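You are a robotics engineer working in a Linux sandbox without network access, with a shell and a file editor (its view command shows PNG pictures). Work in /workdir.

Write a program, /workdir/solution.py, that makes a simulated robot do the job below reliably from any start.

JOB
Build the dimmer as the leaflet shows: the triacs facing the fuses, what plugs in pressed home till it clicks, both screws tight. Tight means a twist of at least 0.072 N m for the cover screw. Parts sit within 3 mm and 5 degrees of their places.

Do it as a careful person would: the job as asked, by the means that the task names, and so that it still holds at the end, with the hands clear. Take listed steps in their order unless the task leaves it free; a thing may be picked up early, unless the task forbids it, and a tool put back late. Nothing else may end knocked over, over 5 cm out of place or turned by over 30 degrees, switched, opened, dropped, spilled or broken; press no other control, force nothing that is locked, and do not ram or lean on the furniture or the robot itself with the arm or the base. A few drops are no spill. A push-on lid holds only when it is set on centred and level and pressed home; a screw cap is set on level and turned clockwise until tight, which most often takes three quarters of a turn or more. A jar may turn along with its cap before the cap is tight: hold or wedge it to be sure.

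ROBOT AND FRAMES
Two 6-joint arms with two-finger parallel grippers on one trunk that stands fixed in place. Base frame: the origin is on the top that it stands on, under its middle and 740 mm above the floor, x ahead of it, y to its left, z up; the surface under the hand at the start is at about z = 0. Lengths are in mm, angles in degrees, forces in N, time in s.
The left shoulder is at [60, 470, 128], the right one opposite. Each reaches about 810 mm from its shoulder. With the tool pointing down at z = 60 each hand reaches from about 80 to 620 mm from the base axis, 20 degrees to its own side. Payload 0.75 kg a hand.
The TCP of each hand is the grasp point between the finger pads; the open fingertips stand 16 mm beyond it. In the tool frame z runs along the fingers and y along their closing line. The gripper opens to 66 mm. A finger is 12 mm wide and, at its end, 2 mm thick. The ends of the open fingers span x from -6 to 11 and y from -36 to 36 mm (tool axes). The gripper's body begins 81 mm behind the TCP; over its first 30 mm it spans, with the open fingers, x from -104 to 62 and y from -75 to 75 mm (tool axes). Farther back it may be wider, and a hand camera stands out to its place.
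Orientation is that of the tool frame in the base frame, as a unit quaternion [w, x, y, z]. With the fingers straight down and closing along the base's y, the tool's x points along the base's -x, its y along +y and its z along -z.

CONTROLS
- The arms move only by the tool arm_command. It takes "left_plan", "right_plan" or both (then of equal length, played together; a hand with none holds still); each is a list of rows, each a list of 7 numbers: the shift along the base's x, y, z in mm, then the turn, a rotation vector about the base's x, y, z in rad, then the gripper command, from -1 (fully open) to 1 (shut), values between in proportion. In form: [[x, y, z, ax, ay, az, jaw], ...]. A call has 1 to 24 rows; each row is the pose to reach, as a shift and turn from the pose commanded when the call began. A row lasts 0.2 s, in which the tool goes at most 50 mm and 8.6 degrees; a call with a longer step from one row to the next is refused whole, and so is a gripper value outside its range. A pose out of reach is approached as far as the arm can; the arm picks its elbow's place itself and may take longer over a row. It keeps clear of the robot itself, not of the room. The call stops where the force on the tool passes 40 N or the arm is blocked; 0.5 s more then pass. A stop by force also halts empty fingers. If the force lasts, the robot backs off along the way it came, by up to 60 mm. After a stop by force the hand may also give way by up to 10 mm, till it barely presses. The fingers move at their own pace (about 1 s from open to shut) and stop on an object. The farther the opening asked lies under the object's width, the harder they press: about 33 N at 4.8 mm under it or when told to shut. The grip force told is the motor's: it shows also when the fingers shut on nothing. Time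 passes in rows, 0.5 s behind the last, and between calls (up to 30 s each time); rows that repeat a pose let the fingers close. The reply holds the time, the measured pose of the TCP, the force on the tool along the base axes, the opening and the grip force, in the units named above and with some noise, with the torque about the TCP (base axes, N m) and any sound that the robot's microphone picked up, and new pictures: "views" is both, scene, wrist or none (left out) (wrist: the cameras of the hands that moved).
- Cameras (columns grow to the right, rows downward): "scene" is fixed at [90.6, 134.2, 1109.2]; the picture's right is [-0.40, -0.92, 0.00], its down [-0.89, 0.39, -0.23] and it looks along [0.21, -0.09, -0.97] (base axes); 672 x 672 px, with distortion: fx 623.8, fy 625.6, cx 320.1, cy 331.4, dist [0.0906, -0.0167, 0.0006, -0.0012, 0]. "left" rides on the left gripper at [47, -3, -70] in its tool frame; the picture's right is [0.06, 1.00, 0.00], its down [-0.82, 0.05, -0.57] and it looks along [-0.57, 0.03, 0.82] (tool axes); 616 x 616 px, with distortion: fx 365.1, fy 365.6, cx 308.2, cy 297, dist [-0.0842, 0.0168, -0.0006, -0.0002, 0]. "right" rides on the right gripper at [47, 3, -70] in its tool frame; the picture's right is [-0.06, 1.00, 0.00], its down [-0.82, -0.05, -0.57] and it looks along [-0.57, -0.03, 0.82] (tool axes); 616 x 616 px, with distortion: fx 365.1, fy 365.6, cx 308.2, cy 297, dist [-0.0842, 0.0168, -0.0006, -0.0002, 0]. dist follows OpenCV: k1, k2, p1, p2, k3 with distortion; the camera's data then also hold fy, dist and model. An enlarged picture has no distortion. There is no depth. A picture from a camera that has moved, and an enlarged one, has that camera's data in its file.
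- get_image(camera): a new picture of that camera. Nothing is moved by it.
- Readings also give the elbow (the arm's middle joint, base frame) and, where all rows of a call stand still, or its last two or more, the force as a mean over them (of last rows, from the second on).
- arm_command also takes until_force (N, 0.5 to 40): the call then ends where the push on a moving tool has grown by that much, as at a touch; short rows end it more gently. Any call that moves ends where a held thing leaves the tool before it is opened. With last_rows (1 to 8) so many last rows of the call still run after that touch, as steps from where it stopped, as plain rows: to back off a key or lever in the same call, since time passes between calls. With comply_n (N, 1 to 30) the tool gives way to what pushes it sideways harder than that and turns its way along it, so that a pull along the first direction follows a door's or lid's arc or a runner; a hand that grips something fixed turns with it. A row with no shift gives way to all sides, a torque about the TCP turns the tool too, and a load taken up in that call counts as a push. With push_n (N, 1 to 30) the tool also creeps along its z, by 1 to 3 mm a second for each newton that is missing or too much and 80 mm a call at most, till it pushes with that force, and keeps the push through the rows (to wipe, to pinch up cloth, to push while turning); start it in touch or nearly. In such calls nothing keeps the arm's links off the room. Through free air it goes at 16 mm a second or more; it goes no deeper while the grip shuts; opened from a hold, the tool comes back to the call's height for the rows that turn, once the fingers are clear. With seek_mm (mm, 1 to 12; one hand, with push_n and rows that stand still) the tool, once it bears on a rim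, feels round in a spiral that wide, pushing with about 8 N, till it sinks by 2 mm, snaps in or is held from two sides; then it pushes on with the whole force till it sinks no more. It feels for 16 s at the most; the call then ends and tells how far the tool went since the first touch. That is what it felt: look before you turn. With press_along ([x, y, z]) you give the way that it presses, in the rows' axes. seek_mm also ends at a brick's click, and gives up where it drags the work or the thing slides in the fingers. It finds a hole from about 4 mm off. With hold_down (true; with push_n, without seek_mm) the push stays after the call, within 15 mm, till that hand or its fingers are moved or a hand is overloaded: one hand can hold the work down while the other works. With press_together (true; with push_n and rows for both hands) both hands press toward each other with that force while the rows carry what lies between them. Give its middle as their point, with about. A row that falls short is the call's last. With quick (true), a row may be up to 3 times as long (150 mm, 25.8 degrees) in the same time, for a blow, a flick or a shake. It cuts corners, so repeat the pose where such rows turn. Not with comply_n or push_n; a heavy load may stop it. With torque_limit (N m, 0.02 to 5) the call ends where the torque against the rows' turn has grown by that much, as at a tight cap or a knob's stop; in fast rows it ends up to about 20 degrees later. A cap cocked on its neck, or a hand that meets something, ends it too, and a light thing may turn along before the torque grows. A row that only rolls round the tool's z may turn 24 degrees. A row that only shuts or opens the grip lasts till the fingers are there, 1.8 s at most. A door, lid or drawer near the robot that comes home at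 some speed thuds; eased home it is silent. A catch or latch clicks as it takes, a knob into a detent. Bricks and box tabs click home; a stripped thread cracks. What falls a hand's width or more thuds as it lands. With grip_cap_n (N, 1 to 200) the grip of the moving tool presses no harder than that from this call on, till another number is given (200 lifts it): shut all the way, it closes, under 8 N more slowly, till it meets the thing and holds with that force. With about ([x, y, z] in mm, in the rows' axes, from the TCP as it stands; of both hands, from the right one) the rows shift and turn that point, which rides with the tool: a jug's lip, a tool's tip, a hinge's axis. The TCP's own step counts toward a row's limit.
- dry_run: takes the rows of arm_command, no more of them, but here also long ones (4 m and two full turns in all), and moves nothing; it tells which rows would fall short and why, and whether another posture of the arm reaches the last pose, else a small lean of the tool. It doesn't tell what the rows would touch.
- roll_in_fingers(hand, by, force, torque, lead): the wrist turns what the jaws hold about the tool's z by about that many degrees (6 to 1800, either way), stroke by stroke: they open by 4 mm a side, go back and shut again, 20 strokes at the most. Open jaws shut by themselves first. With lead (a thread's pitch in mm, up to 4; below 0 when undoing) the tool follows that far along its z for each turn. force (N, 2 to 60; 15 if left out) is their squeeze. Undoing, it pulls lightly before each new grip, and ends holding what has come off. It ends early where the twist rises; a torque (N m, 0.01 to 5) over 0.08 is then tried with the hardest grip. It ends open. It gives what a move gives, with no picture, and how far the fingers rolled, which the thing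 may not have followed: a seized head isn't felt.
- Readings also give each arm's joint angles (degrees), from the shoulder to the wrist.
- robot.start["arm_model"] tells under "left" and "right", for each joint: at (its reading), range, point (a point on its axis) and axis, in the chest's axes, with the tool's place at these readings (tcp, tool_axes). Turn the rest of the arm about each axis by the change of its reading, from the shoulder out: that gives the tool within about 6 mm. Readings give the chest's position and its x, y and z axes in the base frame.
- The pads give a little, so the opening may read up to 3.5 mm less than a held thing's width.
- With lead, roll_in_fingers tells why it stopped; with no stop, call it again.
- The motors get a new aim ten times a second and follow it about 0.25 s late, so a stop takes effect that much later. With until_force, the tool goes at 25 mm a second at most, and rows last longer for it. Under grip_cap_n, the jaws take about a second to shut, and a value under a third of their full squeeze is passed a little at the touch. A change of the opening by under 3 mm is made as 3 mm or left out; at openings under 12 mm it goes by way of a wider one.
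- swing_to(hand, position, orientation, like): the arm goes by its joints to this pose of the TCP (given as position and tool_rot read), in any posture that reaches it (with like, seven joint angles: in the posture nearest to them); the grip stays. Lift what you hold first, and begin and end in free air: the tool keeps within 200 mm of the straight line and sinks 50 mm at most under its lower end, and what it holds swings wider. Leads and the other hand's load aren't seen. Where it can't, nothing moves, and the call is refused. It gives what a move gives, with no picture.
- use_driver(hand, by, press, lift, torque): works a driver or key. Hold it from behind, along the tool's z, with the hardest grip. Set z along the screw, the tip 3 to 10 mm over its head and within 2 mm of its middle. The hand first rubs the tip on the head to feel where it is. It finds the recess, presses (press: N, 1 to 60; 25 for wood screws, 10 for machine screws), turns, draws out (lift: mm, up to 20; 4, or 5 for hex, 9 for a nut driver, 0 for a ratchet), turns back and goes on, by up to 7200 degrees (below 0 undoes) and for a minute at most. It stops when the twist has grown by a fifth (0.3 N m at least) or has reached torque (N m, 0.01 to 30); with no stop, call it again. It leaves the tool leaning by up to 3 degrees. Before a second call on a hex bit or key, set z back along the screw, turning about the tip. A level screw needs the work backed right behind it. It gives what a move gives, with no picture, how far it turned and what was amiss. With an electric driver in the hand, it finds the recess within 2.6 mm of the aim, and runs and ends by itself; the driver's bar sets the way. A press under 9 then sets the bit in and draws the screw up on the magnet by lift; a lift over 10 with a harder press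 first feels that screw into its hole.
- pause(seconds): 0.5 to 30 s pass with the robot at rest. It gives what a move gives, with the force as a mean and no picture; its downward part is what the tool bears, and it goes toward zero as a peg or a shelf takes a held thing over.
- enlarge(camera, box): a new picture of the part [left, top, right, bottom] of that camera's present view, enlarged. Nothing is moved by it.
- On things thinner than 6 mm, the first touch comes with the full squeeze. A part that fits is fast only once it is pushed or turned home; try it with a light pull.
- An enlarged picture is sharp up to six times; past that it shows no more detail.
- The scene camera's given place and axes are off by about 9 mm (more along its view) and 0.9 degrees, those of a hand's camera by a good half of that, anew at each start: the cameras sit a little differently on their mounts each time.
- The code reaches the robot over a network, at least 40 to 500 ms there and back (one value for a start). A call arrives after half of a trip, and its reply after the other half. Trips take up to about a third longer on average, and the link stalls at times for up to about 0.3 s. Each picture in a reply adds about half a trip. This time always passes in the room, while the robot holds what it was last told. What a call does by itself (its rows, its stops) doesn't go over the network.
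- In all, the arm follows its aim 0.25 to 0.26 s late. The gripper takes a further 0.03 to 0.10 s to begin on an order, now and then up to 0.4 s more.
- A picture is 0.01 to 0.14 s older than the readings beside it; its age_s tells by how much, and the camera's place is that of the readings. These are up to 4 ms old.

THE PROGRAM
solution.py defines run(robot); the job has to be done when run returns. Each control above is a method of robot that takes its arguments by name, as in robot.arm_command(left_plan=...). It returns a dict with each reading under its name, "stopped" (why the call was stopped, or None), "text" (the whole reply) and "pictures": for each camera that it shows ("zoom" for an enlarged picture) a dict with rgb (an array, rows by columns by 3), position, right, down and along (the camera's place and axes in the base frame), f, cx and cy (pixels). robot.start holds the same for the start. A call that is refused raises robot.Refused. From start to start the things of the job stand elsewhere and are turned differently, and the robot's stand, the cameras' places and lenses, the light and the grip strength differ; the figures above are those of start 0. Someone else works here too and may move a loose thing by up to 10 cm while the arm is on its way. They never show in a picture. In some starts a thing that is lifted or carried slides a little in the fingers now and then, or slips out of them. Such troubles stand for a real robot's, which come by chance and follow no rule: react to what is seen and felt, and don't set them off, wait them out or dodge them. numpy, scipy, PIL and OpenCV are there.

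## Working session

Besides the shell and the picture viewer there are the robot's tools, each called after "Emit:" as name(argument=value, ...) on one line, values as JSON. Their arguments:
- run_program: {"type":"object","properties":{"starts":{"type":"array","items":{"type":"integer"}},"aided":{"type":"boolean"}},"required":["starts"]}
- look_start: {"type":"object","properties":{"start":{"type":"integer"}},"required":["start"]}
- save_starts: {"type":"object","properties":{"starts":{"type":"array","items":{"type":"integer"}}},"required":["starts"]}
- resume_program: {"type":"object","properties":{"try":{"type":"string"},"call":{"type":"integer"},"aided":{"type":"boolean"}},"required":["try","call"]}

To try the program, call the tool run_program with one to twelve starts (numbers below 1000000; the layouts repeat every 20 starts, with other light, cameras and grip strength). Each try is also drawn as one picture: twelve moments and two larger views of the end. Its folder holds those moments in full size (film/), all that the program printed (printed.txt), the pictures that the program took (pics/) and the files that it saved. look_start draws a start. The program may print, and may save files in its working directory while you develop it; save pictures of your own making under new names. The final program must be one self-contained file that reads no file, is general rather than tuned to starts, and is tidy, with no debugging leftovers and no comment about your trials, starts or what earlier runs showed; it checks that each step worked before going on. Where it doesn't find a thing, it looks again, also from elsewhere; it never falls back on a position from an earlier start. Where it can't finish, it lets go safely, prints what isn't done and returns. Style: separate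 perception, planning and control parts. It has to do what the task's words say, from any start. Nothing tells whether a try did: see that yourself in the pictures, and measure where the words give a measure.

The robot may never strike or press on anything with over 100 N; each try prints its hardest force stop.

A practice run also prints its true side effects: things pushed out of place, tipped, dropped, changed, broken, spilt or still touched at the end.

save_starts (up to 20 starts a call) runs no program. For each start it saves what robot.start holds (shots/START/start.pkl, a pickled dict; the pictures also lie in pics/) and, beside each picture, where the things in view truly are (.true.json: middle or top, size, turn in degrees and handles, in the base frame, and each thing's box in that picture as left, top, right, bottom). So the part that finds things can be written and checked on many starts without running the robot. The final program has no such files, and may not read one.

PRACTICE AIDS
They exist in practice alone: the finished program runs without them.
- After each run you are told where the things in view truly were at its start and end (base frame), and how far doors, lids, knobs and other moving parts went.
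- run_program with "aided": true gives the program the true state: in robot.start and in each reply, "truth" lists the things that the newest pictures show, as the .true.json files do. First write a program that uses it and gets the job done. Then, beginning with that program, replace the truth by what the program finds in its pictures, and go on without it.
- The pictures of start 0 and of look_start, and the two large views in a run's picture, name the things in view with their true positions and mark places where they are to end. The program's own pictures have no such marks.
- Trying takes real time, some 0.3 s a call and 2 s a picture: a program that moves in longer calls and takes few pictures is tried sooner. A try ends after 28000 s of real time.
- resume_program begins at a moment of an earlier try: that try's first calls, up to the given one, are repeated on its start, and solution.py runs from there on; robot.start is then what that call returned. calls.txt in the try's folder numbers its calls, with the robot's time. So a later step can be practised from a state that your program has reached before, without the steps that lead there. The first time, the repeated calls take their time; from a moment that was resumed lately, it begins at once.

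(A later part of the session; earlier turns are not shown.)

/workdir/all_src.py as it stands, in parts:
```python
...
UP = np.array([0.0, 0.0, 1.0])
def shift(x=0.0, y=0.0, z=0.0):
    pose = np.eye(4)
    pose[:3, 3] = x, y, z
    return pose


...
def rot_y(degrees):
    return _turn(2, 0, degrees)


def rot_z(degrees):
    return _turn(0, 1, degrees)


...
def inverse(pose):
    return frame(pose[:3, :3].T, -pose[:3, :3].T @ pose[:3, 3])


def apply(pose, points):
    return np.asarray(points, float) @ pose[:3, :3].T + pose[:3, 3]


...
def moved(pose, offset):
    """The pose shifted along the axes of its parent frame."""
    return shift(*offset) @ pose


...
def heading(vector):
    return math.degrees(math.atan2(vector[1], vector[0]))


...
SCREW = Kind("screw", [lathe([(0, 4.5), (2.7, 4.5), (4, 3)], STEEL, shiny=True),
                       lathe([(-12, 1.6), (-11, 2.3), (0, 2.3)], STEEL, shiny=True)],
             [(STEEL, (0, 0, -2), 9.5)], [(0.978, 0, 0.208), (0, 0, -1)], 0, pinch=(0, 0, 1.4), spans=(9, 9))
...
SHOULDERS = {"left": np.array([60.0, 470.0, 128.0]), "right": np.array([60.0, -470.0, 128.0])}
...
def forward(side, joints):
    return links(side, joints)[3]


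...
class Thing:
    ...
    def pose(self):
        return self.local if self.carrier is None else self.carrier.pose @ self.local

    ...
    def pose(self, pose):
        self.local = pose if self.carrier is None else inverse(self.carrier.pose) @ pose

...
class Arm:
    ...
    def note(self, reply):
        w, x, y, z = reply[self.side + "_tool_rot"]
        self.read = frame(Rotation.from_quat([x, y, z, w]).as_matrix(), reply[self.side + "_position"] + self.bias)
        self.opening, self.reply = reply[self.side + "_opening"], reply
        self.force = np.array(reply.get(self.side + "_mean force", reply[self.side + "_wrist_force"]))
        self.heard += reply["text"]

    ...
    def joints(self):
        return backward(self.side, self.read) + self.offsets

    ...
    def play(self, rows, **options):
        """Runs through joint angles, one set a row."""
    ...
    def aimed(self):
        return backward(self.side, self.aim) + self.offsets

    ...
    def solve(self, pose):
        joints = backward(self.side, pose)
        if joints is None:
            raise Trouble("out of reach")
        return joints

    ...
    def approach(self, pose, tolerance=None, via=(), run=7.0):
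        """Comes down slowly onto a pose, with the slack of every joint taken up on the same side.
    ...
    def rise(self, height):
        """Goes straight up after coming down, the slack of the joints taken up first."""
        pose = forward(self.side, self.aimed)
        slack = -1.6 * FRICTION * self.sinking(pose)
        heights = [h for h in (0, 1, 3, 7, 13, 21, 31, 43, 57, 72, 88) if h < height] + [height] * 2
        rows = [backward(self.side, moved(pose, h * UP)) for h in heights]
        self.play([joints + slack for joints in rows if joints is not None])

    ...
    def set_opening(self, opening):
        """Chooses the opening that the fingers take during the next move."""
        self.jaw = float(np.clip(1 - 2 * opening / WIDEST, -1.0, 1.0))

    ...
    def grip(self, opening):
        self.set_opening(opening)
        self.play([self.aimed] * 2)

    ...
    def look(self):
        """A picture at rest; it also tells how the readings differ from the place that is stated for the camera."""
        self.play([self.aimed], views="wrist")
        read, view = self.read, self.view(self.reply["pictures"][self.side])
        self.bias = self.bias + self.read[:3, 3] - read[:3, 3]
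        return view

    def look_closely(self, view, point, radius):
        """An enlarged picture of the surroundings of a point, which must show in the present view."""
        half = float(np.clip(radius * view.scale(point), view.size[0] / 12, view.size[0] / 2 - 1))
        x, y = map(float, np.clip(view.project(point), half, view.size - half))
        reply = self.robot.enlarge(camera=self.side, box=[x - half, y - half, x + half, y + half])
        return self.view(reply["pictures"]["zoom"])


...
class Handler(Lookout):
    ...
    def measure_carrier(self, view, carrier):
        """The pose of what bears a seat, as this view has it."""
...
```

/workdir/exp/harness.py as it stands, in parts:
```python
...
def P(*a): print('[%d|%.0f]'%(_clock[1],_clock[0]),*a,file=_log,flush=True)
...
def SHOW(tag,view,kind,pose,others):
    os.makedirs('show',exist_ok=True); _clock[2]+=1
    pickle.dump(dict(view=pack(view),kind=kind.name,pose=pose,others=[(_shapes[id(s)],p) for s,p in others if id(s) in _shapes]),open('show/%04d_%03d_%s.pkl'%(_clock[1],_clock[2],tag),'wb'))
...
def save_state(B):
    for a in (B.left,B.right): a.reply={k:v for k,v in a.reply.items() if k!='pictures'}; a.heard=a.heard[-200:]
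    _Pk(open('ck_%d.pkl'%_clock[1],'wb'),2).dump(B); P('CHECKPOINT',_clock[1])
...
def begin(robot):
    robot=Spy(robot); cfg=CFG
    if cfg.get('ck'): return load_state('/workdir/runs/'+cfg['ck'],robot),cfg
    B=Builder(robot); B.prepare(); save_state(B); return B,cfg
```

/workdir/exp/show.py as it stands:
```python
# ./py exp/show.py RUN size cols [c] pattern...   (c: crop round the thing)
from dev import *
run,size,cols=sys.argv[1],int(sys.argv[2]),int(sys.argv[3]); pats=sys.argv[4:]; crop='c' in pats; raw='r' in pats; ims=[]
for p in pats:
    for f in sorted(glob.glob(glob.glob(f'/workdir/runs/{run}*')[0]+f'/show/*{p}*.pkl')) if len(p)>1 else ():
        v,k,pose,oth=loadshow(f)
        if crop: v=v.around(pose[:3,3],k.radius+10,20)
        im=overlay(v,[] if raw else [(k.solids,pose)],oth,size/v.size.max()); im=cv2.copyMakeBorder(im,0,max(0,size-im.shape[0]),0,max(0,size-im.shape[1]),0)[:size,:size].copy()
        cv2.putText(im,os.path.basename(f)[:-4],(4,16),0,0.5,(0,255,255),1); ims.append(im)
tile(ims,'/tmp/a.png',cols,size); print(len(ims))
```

View /tmp/a.png

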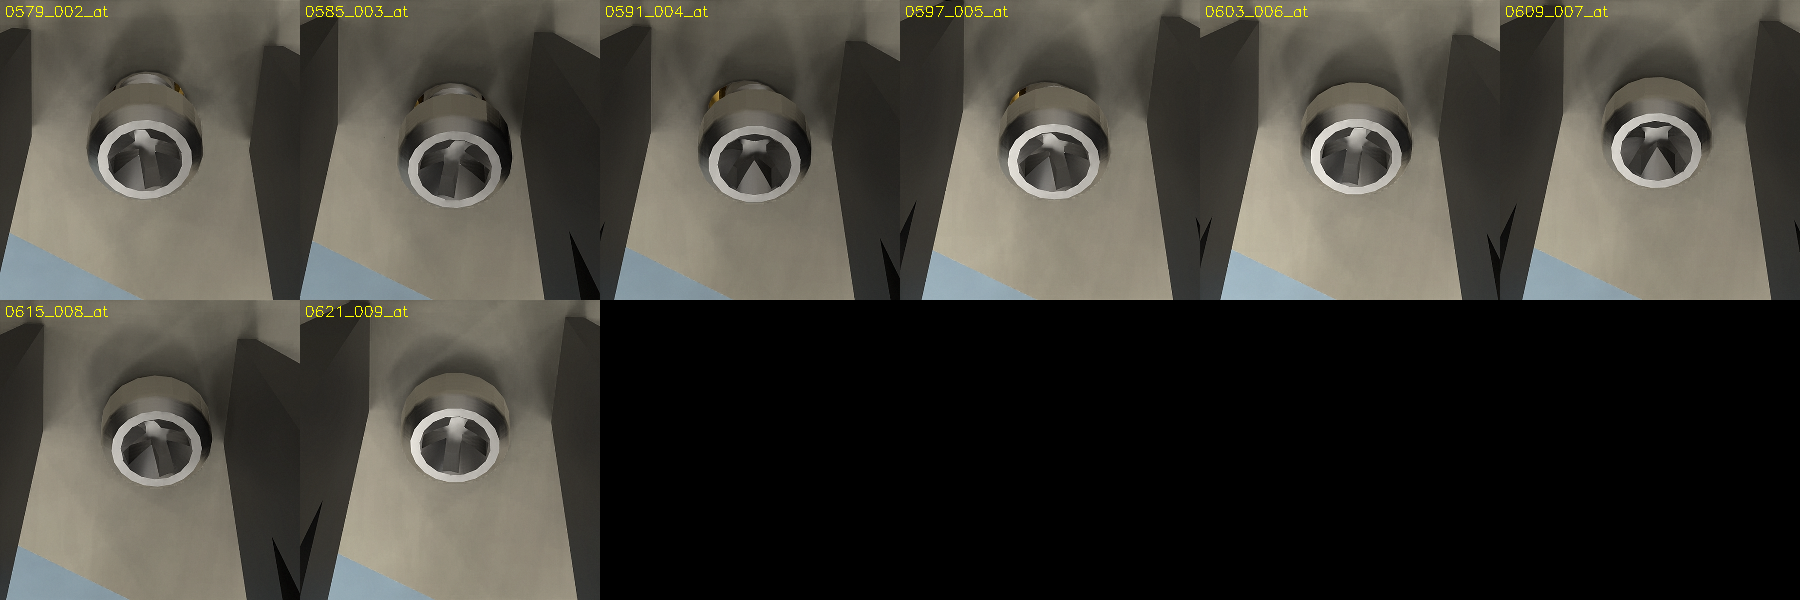

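```bash
cd /workdir && cat > exp/e23.py <<'E'
def zoom(B,arm,tag,p,r=16,kind=None,pose=None):
    v=arm.look(); z=arm.look_closely(v,p,r); SHOW(tag,z,kind or SCREW,pose if pose is not None else shift(*p),[]); return v,z
def roll(arm,deg,sink=0,n=None,off=0,**kw):
    n=n or math.ceil(abs(deg)/23.5); T=forward(arm.side,arm.aimed)
    arm.play([arm.solve(moved(T@shift(off)@rot_z(deg*k/n)@shift(-off),-sink*k/n*UP)) for k in range(1,n+1)],**kw)
def run(robot):
    try:
        B,cfg=begin(robot); arm=B.left; seat=B.seats[13]; th=seat.thing; car=th.carrier
        tight=0
        for k in range(14):
            v,z=zoom(B,arm,'at',th.pose[:3,3],12,SCREW,th.pose); pose=B.measure_carrier(v,car); hole=apply(car.pose,(-80,0,52))
            turn=rot_z(heading(hole-SHOULDERS['left'])+150)@rot_y(180)
            tool=shift(*hole+0.4*UP)@turn@shift(-2.2,0,-16)
            arm.approach(tool,0.8); P('start',apply(inverse(arm.pose),hole),arm.force)
            arm.grip(0); o=arm.opening; m0=arm.reply['left_moment']
            try: roll(arm,300 if tight<2 else 90,0.6,off=2.2,**({'torque_limit':0.12} if tight<2 else {}))
            except Trouble as e: tight+=1
            P('stroke',k,o,arm.opening,apply(inverse(arm.pose),hole),arm.joints[5].round(),m0,arm.reply['left_moment'],arm.force)
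            arm.grip(17); arm.rise(5); roll(arm,-150-arm.aimed[5]); P('   back',arm.reply['left_moment'])
            if k==6: save_state(B)
            if tight>=2: tight+=1
            if tight>4: break
        zoom(B,arm,'at',hole,12,SCREW,th.pose); arm.rise(30); save_state(B)
    except Exception: P(traceback.format_exc())
E
./res 033_start0 577 13 e23
```

```text
(no output)
```

Emit:
resume_program(try="033_start0", call=577)

```text
start 0: the program ran to its end; ended at 1417 s after 51 calls; force stops 0; side effects: none; picture: runs/034_start0/film.png
truly, at the start (base frame, mm): dimmer board middle [445.0, -14.0, 31.0], turned 86.0 degrees; ring choke middle [222.0, 264.0, 7.0], turned -60.0 degrees; ring choke middle [210.0, 330.0, 7.0], turned -109.0 degrees; dimmer cover middle [462.0, 466.0, 41.0], turned -88.0 degrees; cartridge fuse middle [310.0, 454.0, 11.0], turned -84.0 degrees; triac module middle [217.0, 506.0, 9.0], turned -43.0 degrees; yellow capacitor middle [203.0, 120.0, 6.0], turned 137.0 degrees; terminal block middle [150.0, 230.0, 7.0], turned 82.0 degrees; black knob middle [282.0, -33.0, 9.0], turned 52.0 degrees; cover screw middle [398.0, 347.0, 3.0], turned 127.0 degrees; cartridge fuse middle [354.0, 459.0, 11.0], turned -84.0 degrees; triac module middle [329.0, 383.0, 9.0], turned -122.0 degrees; yellow capacitor middle [495.0, 327.0, 6.0], turned -44.0 degrees; terminal block middle [126.0, 61.0, 7.0], turned -120.0 degrees; black knob middle [299.0, 58.0, 9.0], turned -83.0 degrees; cover screw middle [484.0, 275.0, 3.0], turned 21.0 degrees
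truly, at the end (base frame, mm): dimmer board middle [369.0, 215.0, 47.0], turned -90.0 degrees; dimmer cover middle [369.0, 216.0, 49.0], turned -90.0 degrees; terminal block middle [283.0, 262.0, 19.0], turned -90.0 degrees; black knob middle [282.0, -33.0, 9.0], turned 52.0 degrees; cover screw middle [398.0, 347.0, 3.0], turned 127.0 degrees; terminal block middle [283.0, 168.0, 19.0], turned 90.0 degrees; black knob middle [299.0, 58.0, 9.0], turned -83.0 degrees; cover screw middle [370.0, 295.0, 60.0], turned -1.0 degrees; dimmer chassis middle [356.0, 215.0, 29.0], turned -90.0 degrees; screw rack middle [497.0, 215.0, 6.0], turned -90.0 degrees; fuse rest middle [331.0, 458.0, 5.0], turned -83.0 degrees; cross screwdriver middle [547.0, 203.0, 15.0], turned -90.0 degrees; triac test rig middle [375.0, -500.0, 30.0], turned -90.0 degrees; leaflet middle [689.0, 215.0, 133.0], turned -90.0 degrees; green plug middle [280.0, -343.0, 6.0], turned -90.0 degrees; green lead middle [378.0, -324.0, 3.0]
```

```bash
cd /workdir && ./lg 034 "back"; ./py exp/show.py 034 240 7 r _at
```

```text
[579|1314] carrier cover 0.76 684 [0.29 0.1 -0.13 0.03 0.01 -0.09]
[581|1320] start [1.87 0.65 16.53] [0.4 -0.2 2.]
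[583|1326] arm_command stopped in row 11 (left hand): the torque grew by the amount asked; the commanded pose is now the measured one
[583|1326] stroke 0 7.7 7.7 [2.18 -0.33 16.51] 86.0 [-0.09, -0.18, 0.0] [-0.02, 0.07, -0.01] [0.3 0.8 0.5]
[588|1334] carrier cover 0.9 807 [0.51 0.54 -0.36 -0.24 0.35 -0.08]
[591|1343] start [2.71 -0.11 16.94] [0.3 -1.2 2.4]
[593|1350] stroke 1 7.7 7.7 [2.44 0.27 16.73] 149.0 [-0.04, 0.05, -0.01] [0.16, 0.14, 0.09] [-0.1 -0.9 12.]
[598|1357] carrier cover 0.87 787 [0.1 -0.04 -0.28 -0.23 0.41 0.06]
[601|1367] start [1.37 0.02 16.66] [-2.3 0.3 6.5]
[603|1372] arm_command stopped in row 12 (left hand): the torque grew by the amount asked; the commanded pose is now the measured one
[603|1372] stroke 2 7.7 7.7 [0.41 0.52 16.93] 97.0 [-0.02, -0.05, 0.01] [0.16, -0.01, -0.12] [0.9 -0.2 2.5]
[608|1380] carrier cover 0.89 805 [-0.24 0.07 -0.55 -0.23 0.37 -0.04]
[611|1389] start [2.58 0.17 17.07] [0.5 -0.1 2.5]
[613|1392] stroke 3 7.7 7.7 [2.06 -0.46 16.39] -60.0 [-0.09, -0.18, 0.01] [-0.02, -0.08, 0.01] [-3.5 0.9 6.1]
[618|1398] carrier cover 0.8 720 [-0.32 -0.47 -0.1 -0.02 -0.04 -0.02]
[620|1405] start [2.25 0.45 16.42] [0.4 -0.7 5.3]
[622|1408] stroke 4 7.7 7.7 [2.37 0.36 16.11] -60.0 [-0.06, -0.13, 0.01] [-0.05, -0.07, 0.06] [-2.2 -0.3 4.5]
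[628|1417] CHECKPOINT 628
6
```

View /tmp/a.png

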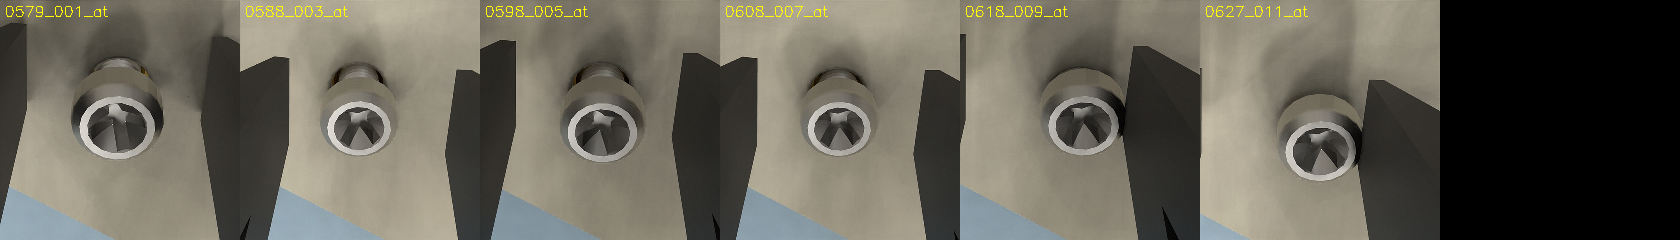

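```bash
cd /workdir && cat > exp/e23.py <<'E'
def zoom(B,arm,tag,p,r=16,kind=None,pose=None):
    v=arm.look(); z=arm.look_closely(v,p,r); SHOW(tag,z,kind or SCREW,pose if pose is not None else shift(*p),[]); return v,z
def roll(arm,deg,sink=0,n=None,off=0,still=0,**kw):
    n=n or math.ceil(abs(deg)/23.5); T=forward(arm.side,arm.aimed)
    arm.play([arm.solve(moved(T@shift(off)@rot_z(deg*min(k,n)/n)@shift(-off),-sink*min(k,n)/n*UP)) for k in range(1,n+1+still)],**kw)
def tz(arm): return round(float(np.dot(arm.reply['left_moment'],arm.read[:3,2])),3)
def run(robot):
    try:
        B,cfg=begin(robot); arm=B.left; seat=B.seats[13]; th=seat.thing; car=th.carrier
        arm.set_opening(19)
        for k in range(9):
            v,z=zoom(B,arm,'at',th.pose[:3,3],12,SCREW,th.pose); pose=B.measure_carrier(v,car); hole=apply(car.pose,(-80,0,52))
            turn=rot_z(heading(hole-SHOULDERS['left'])+150)@rot_y(180)
            tool=shift(*hole+0.4*UP)@turn@shift(-2.2,0,-16)
            arm.approach(tool,1.2); P('start',apply(inverse(arm.pose),hole),arm.force)
            arm.grip(0); o=arm.opening; m=[tz(arm)]
            try:
                for part in range(3): roll(arm,100,0.2,off=2.2); m.append(tz(arm))
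            except Trouble as e: pass
            P('stroke',k,o,arm.opening,apply(inverse(arm.pose),hole),arm.joints[5].round(),m,arm.force)
            arm.grip(19); arm.rise(5); roll(arm,-150-arm.aimed[5],off=2.2); P('   back',tz(arm))
            if k==3: save_state(B)
        zoom(B,arm,'at',hole,12,SCREW,th.pose); arm.rise(30); save_state(B)
    except Exception: P(traceback.format_exc())
E
./res 034_start0 628 13 e23
```

```text
(no output)
```

Emit:
resume_program(try="034_start0", call=628)

```text
start 0: the program ran to its end; ended at 1587 s after 93 calls; force stops 0; side effects: none; picture: runs/035_start0/film.png
truly, at the start (base frame, mm): dimmer board middle [445.0, -14.0, 31.0], turned 86.0 degrees; ring choke middle [222.0, 264.0, 7.0], turned -60.0 degrees; ring choke middle [210.0, 330.0, 7.0], turned -109.0 degrees; dimmer cover middle [462.0, 466.0, 41.0], turned -88.0 degrees; cartridge fuse middle [310.0, 454.0, 11.0], turned -84.0 degrees; triac module middle [217.0, 506.0, 9.0], turned -43.0 degrees; yellow capacitor middle [203.0, 120.0, 6.0], turned 137.0 degrees; terminal block middle [150.0, 230.0, 7.0], turned 82.0 degrees; black knob middle [282.0, -33.0, 9.0], turned 52.0 degrees; cover screw middle [398.0, 347.0, 3.0], turned 127.0 degrees; cartridge fuse middle [354.0, 459.0, 11.0], turned -84.0 degrees; triac module middle [329.0, 383.0, 9.0], turned -122.0 degrees; yellow capacitor middle [495.0, 327.0, 6.0], turned -44.0 degrees; terminal block middle [126.0, 61.0, 7.0], turned -120.0 degrees; black knob middle [299.0, 58.0, 9.0], turned -83.0 degrees; cover screw middle [484.0, 275.0, 3.0], turned 21.0 degrees
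truly, at the end (base frame, mm): dimmer board middle [369.0, 215.0, 47.0], turned -90.0 degrees; dimmer cover middle [370.0, 215.0, 49.0], turned -90.0 degrees; terminal block middle [283.0, 262.0, 19.0], turned -90.0 degrees; black knob middle [282.0, -33.0, 9.0], turned 52.0 degrees; cover screw middle [398.0, 347.0, 3.0], turned 127.0 degrees; terminal block middle [283.0, 168.0, 19.0], turned 90.0 degrees; black knob middle [299.0, 58.0, 9.0], turned -83.0 degrees; cover screw middle [370.0, 295.0, 57.0], turned 170.0 degrees; dimmer chassis middle [356.0, 215.0, 29.0], turned -90.0 degrees; screw rack middle [497.0, 215.0, 6.0], turned -90.0 degrees; fuse rest middle [331.0, 458.0, 5.0], turned -83.0 degrees; cross screwdriver middle [547.0, 203.0, 15.0], turned -90.0 degrees; triac test rig middle [375.0, -500.0, 30.0], turned -90.0 degrees; leaflet middle [689.0, 215.0, 133.0], turned -90.0 degrees; green plug middle [280.0, -343.0, 6.0], turned -90.0 degrees; green lead middle [378.0, -324.0, 3.0]
```

```bash
cd /workdir && ./lg 035 ; ./py exp/show.py 035 300 5 r _at
```

```text
[630|1418] carrier cover 0.88 788 [-0.5 -0.4 -0.57 -0.16 0.2 -0.04]
[631|1421] start [2.45 0.01 16.76] [0.7 -0.2 2.7]
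[635|1428] stroke 0 7.7 7.7 [2.43 -0.33 16.39] 149.0 [-0.013, -0.044, -0.102, -0.128] [-0.7 -1.1 9.2]
[638|1435] back -0.035
[640|1436] carrier cover 0.79 712 [1.03 0.93 -0.22 -0.12 0.12 0.02]
[641|1440] start [1.32 0.71 17.07] [-0.5 -0.2 3.4]
[645|1447] stroke 1 7.7 7.7 [0.89 0.81 16.42] 149.0 [-0.003, -0.014, -0.016, -0.052] [1.4 -1. 10.2]
[648|1454] back -0.067
[650|1455] carrier cover 0.81 726 [0.24 0.16 0.09 -0.06 -0. -0.02]
[651|1459] start [2.54 -0.57 16.2] [-0.1 -0.5 6.1]
[655|1466] stroke 2 7.7 7.7 [2.18 0.74 16.23] 149.0 [0.014, -0.011, -0.021, -0.034] [0.6 -0.4 12.9]
[658|1472] back -0.068
[660|1473] carrier cover 0.79 715 [-0.34 -0.16 -0.32 -0.17 0.28 0.05]
[661|1477] start [2.17 -0.27 16.42] [0.2 -1.1 3.2]
[665|1484] stroke 3 7.9 7.7 [2.03 0.3 16.45] 149.0 [0.004, -0.002, -0.052, -0.138] [-1.4 0.6 7.6]
[668|1490] back 0.004
[668|1490] CHECKPOINT 668
[670|1492] carrier cover 0.8 716 [0.33 0.25 -0.03 -0.1 0.1 -0.03]
[671|1495] start [2.17 0.54 16.47] [1. -0.1 6.9]
[675|1502] stroke 4 7.9 7.7 [-1.2 0.81 16.34] 149.0 [-0.017, -0.094, -0.113, -0.126] [4.3 -2.1 8.6]
[678|1509] back -0.017
[680|1510] carrier cover 0.81 729 [-0.15 -0.02 0.01 -0.07 0.05 -0.01]
[681|1514] start [2.49 0.29 16.17] [-0.4 0.1 4.9]
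[685|1521] stroke 5 7.7 7.7 [-1.51 0.74 16.32] 149.0 [-0.002, -0.095, -0.135, -0.116] [4.9 -3.7 8.7]
[688|1527] back -0.033
[690|1528] carrier cover 0.8 720 [-0.02 -0.22 -0.18 -0.18 0.23 0.01]
[691|1532] start [2.54 -0.62 16.53] [-1.1 -0.1 5.2]
[695|1539] stroke 6 7.7 7.9 [-0.76 0.43 16.69] 149.0 [-0.004, -0.084, -0.111, -0.092] [5.6 -1.8 8.1]
[698|1546] back -0.03
[700|1547] carrier cover 0.79 715 [0.02 -0.13 -0.23 -0.18 0.28 0.04]
[701|1550] start [2.05 0.14 16.72] [0.3 -0.2 3.4]
[705|1557] stroke 7 7.7 7.7 [-0.96 0.36 16.59] 149.0 [-0.004, -0.111, -0.091, -0.085] [6.4 -2.5 7.3]
[708|1564] back -0.024
[710|1565] carrier cover 0.81 725 [-0.13 0.39 -0.41 -0.2 0.28 0.01]
[711|1568] start [1.83 0.38 16.92] [0.4 -0.4 2.4]
[715|1576] stroke 8 7.7 7.9 [-0.94 0.76 16.4] 148.0 [-0.034, -0.065, -0.133, -0.124] [3.1 -1.3 6.7]
[718|1583] back -0.061
[721|1587] CHECKPOINT 721
10
```

View /tmp/a.png

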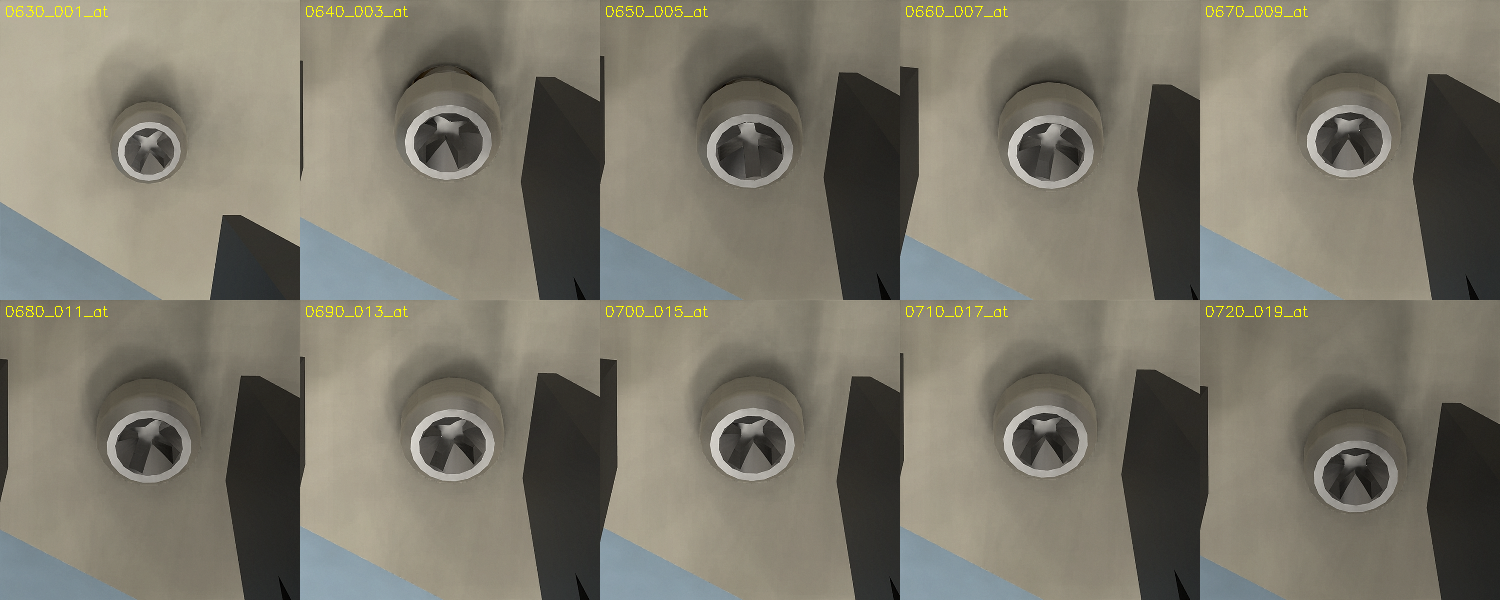

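```bash
cd /workdir && cat > exp/e25.py <<'E'
def roll(arm,deg,sink=0,n=None,off=0,still=0,**kw):
    n=n or math.ceil(abs(deg)/23.5); T=forward(arm.side,arm.aimed)
    arm.play([arm.solve(moved(T@shift(off)@rot_z(deg*min(k,n)/n)@shift(-off),-sink*min(k,n)/n*UP)) for k in range(1,n+1+still)],**kw)
def tz(arm): return round(float(np.dot(arm.reply['left_moment'],arm.read[:3,2])),3)
def run(robot):
    try:
        B,cfg=begin(robot); arm=B.left; seat=B.seats[13]; th=seat.thing; car=th.carrier
        arm.set_opening(19); v=arm.look(); pose=B.measure_carrier(v,car); hole=apply(car.pose,(-80,0,52))
        P([t for t in arm.reply.get('truth',[]) if 'screw' in str(t)[:60]] if isinstance(arm.reply.get('truth'),list) else arm.reply.get('truth'))
        turn=rot_z(heading(hole-SHOULDERS['left'])+60)@rot_y(180)
        tool=shift(*hole+0.6*UP)@turn@shift(-3,0,-16)
        arm.rise(3); roll(arm,-60-arm.aimed[5])
        for grip,lims in ((0,(0.35,0.3,0.25,0.2,0.16,0.12,0.09)),(19,(0.12,0.09,0.06,0.04))):
          for lim in lims:
            arm.approach(tool,1.2); arm.grip(grip); a=arm.joints[5]; m=tz(arm); f=arm.force
            try: roll(arm,48,n=8,off=3,torque_limit=lim); s='ran'
            except Trouble as e: s='STOP'
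            P(grip,lim,s,round(arm.joints[5]-a),m,tz(arm),f,arm.force,apply(inverse(arm.pose),hole))
            arm.grip(19); arm.rise(5); roll(arm,-60-arm.aimed[5],off=3)
    except Exception: P(traceback.format_exc())
E
./res 035_start0 721 13 e25
```

```text
(no output)
```

Emit:
resume_program(try="035_start0", call=721, aided=true)

```text
start 0: the program ran to its end; ended at 1728 s after 71 calls; force stops 0; side effects: none; picture: runs/036_start0/film.png
truly, at the start (base frame, mm): dimmer board middle [445.0, -14.0, 31.0], turned 86.0 degrees; ring choke middle [222.0, 264.0, 7.0], turned -60.0 degrees; ring choke middle [210.0, 330.0, 7.0], turned -109.0 degrees; dimmer cover middle [462.0, 466.0, 41.0], turned -88.0 degrees; cartridge fuse middle [310.0, 454.0, 11.0], turned -84.0 degrees; triac module middle [217.0, 506.0, 9.0], turned -43.0 degrees; yellow capacitor middle [203.0, 120.0, 6.0], turned 137.0 degrees; terminal block middle [150.0, 230.0, 7.0], turned 82.0 degrees; black knob middle [282.0, -33.0, 9.0], turned 52.0 degrees; cover screw middle [398.0, 347.0, 3.0], turned 127.0 degrees; cartridge fuse middle [354.0, 459.0, 11.0], turned -84.0 degrees; triac module middle [329.0, 383.0, 9.0], turned -122.0 degrees; yellow capacitor middle [495.0, 327.0, 6.0], turned -44.0 degrees; terminal block middle [126.0, 61.0, 7.0], turned -120.0 degrees; black knob middle [299.0, 58.0, 9.0], turned -83.0 degrees; cover screw middle [484.0, 275.0, 3.0], turned 21.0 degrees
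truly, at the end (base frame, mm): dimmer board middle [369.0, 215.0, 47.0], turned -90.0 degrees; dimmer cover middle [370.0, 215.0, 49.0], turned -90.0 degrees; terminal block middle [283.0, 262.0, 19.0], turned -90.0 degrees; black knob middle [282.0, -33.0, 9.0], turned 52.0 degrees; cover screw middle [398.0, 347.0, 3.0], turned 127.0 degrees; terminal block middle [283.0, 168.0, 19.0], turned 90.0 degrees; black knob middle [299.0, 58.0, 9.0], turned -83.0 degrees; cover screw middle [370.0, 295.0, 57.0], turned 165.0 degrees; dimmer chassis middle [356.0, 215.0, 29.0], turned -90.0 degrees; screw rack middle [497.0, 215.0, 6.0], turned -90.0 degrees; fuse rest middle [331.0, 458.0, 5.0], turned -83.0 degrees; cross screwdriver middle [547.0, 203.0, 15.0], turned -90.0 degrees; triac test rig middle [375.0, -500.0, 30.0], turned -90.0 degrees; leaflet middle [689.0, 215.0, 133.0], turned -90.0 degrees; green plug middle [280.0, -343.0, 6.0], turned -90.0 degrees; green lead middle [378.0, -324.0, 3.0]
```

```bash
cd /workdir && cut -c1-900 runs/036*/log.txt | grep -v app
```

```text
[722|1588]   carrier cover 0.89 803 [ 0.32 -0.38 -0.25 -0.17  0.17 -0.13]
[722|1588] [{'name': 'cover screw', 'centre': [398.0, 347.0, 3.0], 'size': [9.0, 9.0, 16.0], 'yaw': 127.0, 'tilt': 78, 'foot_top_z': [-4.0, 11.0]}, {'name': 'cover screw', 'centre': [370.0, 295.0, 57.0], 'size': [9.0, 9.0, 16.0], 'yaw': 170.0, 'tilt': 0, 'foot_top_z': [49.0, 65.0]}, {'name': 'screw rack', 'centre': [497.0, 215.0, 6.0], 'size': [70.0, 30.0, 11.0], 'yaw': -90.0, 'tilt': 0, 'foot_top_z': [0.0, 11.0]}, {'name': 'cross screwdriver', 'centre': [547.0, 203.0, 15.0], 'size': [204.0, 34.0, 31.0], 'yaw': -90.0, 'tilt': 0, 'foot_top_z': [0.0, 31.0], 'handles': [[547.0, 260.0, 15.0]]}]
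[727|1599] 0 0.35 ran 47 0.039 -0.051 [-2.7   1.78  6.25] [-4.7  2.3  5.2] [ 1.79 -0.5  16.61]
[733|1610] 0 0.3 ran 47 -0.029 -0.101 [-1.5   1.04  5.9 ] [-3.6  1.4  4.9] [ 1.6  -0.44 16.41]
[739|1623] 0 0.25 ran 47 0.014 -0.094 [-1.8   0.78  3.97] [-2.   1.4  7.4] [ 1.96 -0.63 16.56]
[745|1636] 0 0.2 ran 47 0.014 0.007 [-2.07  0.97  6.36] [-2.   0.5  8. ] [ 2.17 -0.66 16.54]
[751|1649] 0 0.16 ran 47 -0.003 -0.066 [ 0.78 -0.47  5.79] [-1.6  0.4  7.6] [ 1.27 -0.52 16.35]
[757|1661] 0 0.12 ran 48 -0.01 -0.067 [-1.58  0.38  4.46] [-4.1  1.3  4.8] [ 1.91 -0.46 16.45]
[763|1674] arm_command stopped in row 8 (left hand): the torque grew by the amount asked; the commanded pose is now the measured one
[763|1674] 0 0.09 STOP 41 0.037 0.036 [-2.97  1.7   4.58] [0.4 0.7 1.2] [ 2.61 -0.64 16.53]
[770|1688] 19 0.12 ran 47 -0.015 0.001 [ 0.67 -0.6   2.64] [-6.6  2.6  3.6] [ 0.77 -0.5  16.49]
[777|1703] 19 0.09 ran 48 -0.047 -0.058 [ 0.17 -0.32  2.83] [-3.5  2.4  5. ] [ 2.31 -1.83 16.44]
[783|1714] 19 0.06 ran 47 -0.018 -0.02 [-0.63  0.1   2.23] [-6.2  3.   4.9] [ 0.71 -0.38 16.37]
[789|1724] arm_command stopped in row 3 (left hand): the torque grew by the amount asked; the commanded pose is now the measured one
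[789|1724] 19 0.04 STOP 12 -0.017 -0.0 [ 0.5  -0.61  2.97] [ 0.5 -0.3  1.5] [ 2.5  -0.33 16.42]
```

```bash
cd /workdir && grep -h gripped runs/02[0-6]*/log.txt | awk '{print $NF}' | sort | uniq -c | head -20; cat > exp/e25.py <<'E'
def roll(arm,deg,sink=0,n=None,off=0,still=0,**kw):
    n=n or math.ceil(abs(deg)/23.5); T=forward(arm.side,arm.aimed)
    arm.play([arm.solve(moved(T@shift(off)@rot_z(deg*min(k,n)/n)@shift(-off),-sink*min(k,n)/n*UP)) for k in range(1,n+1+still)],**kw)
def tz(arm): return round(float(np.dot(arm.reply['left_moment'],arm.read[:3,2])),3)
def many(arm,n=6):
    out=[tz(arm)]
    for _ in range(n): arm.note(arm.robot.pause(seconds=0.5)); out.append(tz(arm))
    return np.array(out)
def yaw(arm):
    arm.look(); return [t['yaw'] for t in arm.reply['truth'] if t['name']=='cover screw' and t['centre'][2]>30]
def run(robot):
    try:
        B,cfg=begin(robot); arm=B.left; seat=B.seats[13]; th=seat.thing; car=th.carrier
        arm.set_opening(19); v=arm.look(); pose=B.measure_carrier(v,car); hole=apply(car.pose,(-80,0,52))
        turn=rot_z(heading(hole-SHOULDERS['left'])+60)@rot_y(180)
        arm.rise(3); roll(arm,-60-arm.aimed[5])
        for name,grip,off,h,deg,n,kw in (('open',19,3,2,40,4,{}),('open',19,3,2,-40,4,{}),('x3',0,3,.6,40,4,{}),('x5.5',0,5.5,.6,40,4,{}),('slow',0,4,.6,20,16,{}),('fast',0,4,.6,70,3,{}),('high',0,4,1.8,40,4,{}),('undo',0,4,.6,-12,6,{}),('undo',0,4,.6,-24,6,{}),('undo',0,4,.6,-48,6,{}),('undo',0,4,.6,-48,6,{})):
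            tool=shift(*hole+h*UP)@turn@shift(-off,0,-16)
            arm.approach(tool,1.2); arm.grip(grip); f=arm.force; o=arm.opening
            try: roll(arm,deg,n=n,off=off,**kw)
            except Trouble as e: pass
            m=many(arm); P(name,deg,o,arm.opening,m,m.mean().round(3),f,arm.force,apply(inverse(arm.pose),hole))
            arm.grip(19); arm.rise(5); roll(arm,-60-arm.aimed[5],off=off); P('   yaw',yaw(arm))
    except Exception: P(traceback.format_exc())
E
./res 035_start0 721 13 e25
```

```text
      1 32.4
      1 32.5
      2 32.6
      1 32.7
      4 32.8
      6 32.9
      8 33.0
      3 33.1
      1 33.2
      4 33.3
      1 33.4
```

Emit:
resume_program(try="035_start0", call=721, aided=true)

```text
start 0: the program ran to its end; ended at 1667 s after 54 calls; force stops 0; side effects: none; picture: runs/037_start0/film.png
truly, at the start (base frame, mm): dimmer board middle [445.0, -14.0, 31.0], turned 86.0 degrees; ring choke middle [222.0, 264.0, 7.0], turned -60.0 degrees; ring choke middle [210.0, 330.0, 7.0], turned -109.0 degrees; dimmer cover middle [462.0, 466.0, 41.0], turned -88.0 degrees; cartridge fuse middle [310.0, 454.0, 11.0], turned -84.0 degrees; triac module middle [217.0, 506.0, 9.0], turned -43.0 degrees; yellow capacitor middle [203.0, 120.0, 6.0], turned 137.0 degrees; terminal block middle [150.0, 230.0, 7.0], turned 82.0 degrees; black knob middle [282.0, -33.0, 9.0], turned 52.0 degrees; cover screw middle [398.0, 347.0, 3.0], turned 127.0 degrees; cartridge fuse middle [354.0, 459.0, 11.0], turned -84.0 degrees; triac module middle [329.0, 383.0, 9.0], turned -122.0 degrees; yellow capacitor middle [495.0, 327.0, 6.0], turned -44.0 degrees; terminal block middle [126.0, 61.0, 7.0], turned -120.0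 degrees; black knob middle [299.0, 58.0, 9.0], turned -83.0 degrees; cover screw middle [484.0, 275.0, 3.0], turned 21.0 degrees
truly, at the end (base frame, mm): dimmer board middle [369.0, 215.0, 47.0], turned -90.0 degrees; dimmer cover middle [370.0, 215.0, 49.0], turned -90.0 degrees; terminal block middle [283.0, 262.0, 19.0], turned -90.0 degrees; black knob middle [282.0, -33.0, 9.0], turned 52.0 degrees; terminal block middle [283.0, 168.0, 19.0], turned 90.0 degrees; black knob middle [299.0, 58.0, 9.0], turned -83.0 degrees; cover screw middle [370.0, 295.0, 57.0], turned 170.0 degrees; dimmer chassis middle [356.0, 215.0, 29.0], turned -90.0 degrees; screw rack middle [497.0, 215.0, 6.0], turned -90.0 degrees; fuse rest middle [331.0, 458.0, 5.0], turned -83.0 degrees; cross screwdriver middle [547.0, 203.0, 15.0], turned -90.0 degrees; triac test rig middle [375.0, -500.0, 30.0], turned -90.0 degrees; leaflet middle [689.0, 215.0, 133.0], turned -90.0 degrees; green plug middle [280.0, -343.0, 6.0], turned -90.0 degrees; green lead middle [378.0, -324.0, 3.0]; green plug middle [280.0, -305.0, 6.0], turned -90.0 degrees
```

```bash
cd /workdir && ./lg 037
```

```text
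[722|1588] carrier cover 0.9 808 [0.33 -0.38 -0.24 -0.17 0.17 -0.12]
[733|1605] open 40 18.7 18.9 [-0.09 -0.07 -0.07 -0.09 -0.07 -0.06 -0.08] -0.073 [-2.28 0.58 3.25] [-4.95 2.24 6.63] [0.11 -0.39 16.54]
[737|1610] yaw [170.0]
[746|1624] open -40 18.7 18.7 [0. -0.03 -0.05 -0. -0.02 0.03 -0.03] -0.017 [0.05 -0.59 2.96] [-1.23 0.34 0.92] [3.53 1.64 16.68]
[750|1630] yaw [170.0]
[759|1644] x3 40 7.7 7.9 [-0.16 -0.11 -0.06 -0.03 -0.02 -0.03 -0.06] -0.066 [0.59 -0.72 8.14] [-3.17 1.62 3.73] [2.65 0.01 16.38]
[763|1649] yaw [170.0]
[772|1663] x5.5 40 7.7 7.9 [-0.08 -0.07 -0.07 -0.05 -0.03 -0.04 -0.03] -0.056 [-1.45 0.41 4.25] [-4.15 1.68 4.64] [3.97 -0.73 16.54]
[775|1667] Traceback (most recent call last):
 File "solution.py", line 1876, in run
 arm.grip(19); arm.rise(5); roll(arm,-60-arm.aimed[5],off=off); P(' yaw',yaw(arm))
 ~~~~^^^^^^^^^^^^^^^^^^^^^^^^^^^^^^
 File "solution.py", line 1856, in roll
 arm.play([arm.solve(moved(T@shift(off)@rot_z(deg*min(k,n)/n)@shift(-off),-sink*min(k,n)/n*UP)) for k in range(1,n+1+still)],**kw)
 ~~~~~~~~^^^^^^^^^^^^^^^^^^^^^^^^^^^^^^^^^^^^^^^^^^^^^^^^^^^^^^^^^^^^^^^^^^^^^^^^^^^^^^^^^^^^^^^^^^^^^^^^^^^^^^^^^^^^^^^^^^^^^^^^^
 File "solution.py", line 1414, in play
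 self.note(self.robot.arm_command(**{self.side + "_plan": plan}, **options))
 ~~~~~~~~~~~~~~~~~~~~~~^^^^^^^^^^^^^^^^^^^^^^^^^^^^^^^^^^^^^^^^^^
 File "solution.py", line 1828, in call
 _clock[1]+=1; r=getattr(s._r,name)(**kw); _clock[0]=r.get('clock',_clock[0])
 ~~~~~~~~~~~~~~~~~~^^^^^^
 ~~~~~~~~~~~~^^
Refused: row 1 steps farther than a row can; nothing moved
```

```bash
cd /workdir && ls && wc -l src/* && ls exp && cat build res lg
```

```text
all_src.py
bak
build
cfg.json
exp
lg
mosaic.py
pics
py
res
runs
shots
solution.py
src
start0
  125 src/a_geometry.py
  129 src/b_solids.py
  196 src/c_models.py
   51 src/d_kinematics.py
  224 src/e_fitting.py
  221 src/f_finding.py
   54 src/g_calibration.py
   86 src/h_world.py
  257 src/i_planning.py
  185 src/j_arm.py
   78 src/k_looking.py
  153 src/l_skills.py
   48 src/m_job.py
 1807 total
bundle.py
dev.py
e1.py
e10.py
e11.py
e12.py
e13.py
e14.py
e2.py
e20.py
e21.py
e22.py
e23.py
e24.py
e25.py
e3.py
e4.py
e5.py
e6.py
e7.py
e8.py
e9.py
go.py
harness.py
lib0.py
plan.py
show.py
sub.py
t_base.py
t_cal.py
t_cal2.py
t_cal3.py
t_cal4.py
t_cal5.py
t_cov.py
t_cov2.py
t_detect.py
t_fit.py
t_model.py
t_plan.py
t_sag.py
t_stock.py
t_twin.py
#!/bin/bash
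# ./build [experiment files...]  -> solution.py
cd /workdir; cat src/[a-z]_*.py "$@" > solution.py; python3 -m pyflakes solution.py 2>/dev/null; python3 -c "import ast;ast.parse(open('/workdir/solution.py').read())"
#!/bin/bash
# ./res RUNDIR CALL SEATS  -> cfg + build
cd /workdir; echo "{\"ck\":\"$1/ck_$2.pkl\",\"seats\":[$3]}" > cfg.json; [ "$1" = - ] && echo "{\"seats\":[$3]}" > cfg.json; ./build exp/harness.py exp/${4:-go}.py
#!/bin/bash
# ./lg RUN [exclude-regex]
grep -vE "cand|    app${2:+|$2}" /workdir/runs/$1*/log.txt | sed -E 's/ +/ /g; s/\[ /[/g; s/ \]/]/g' | cut -c1-200
```

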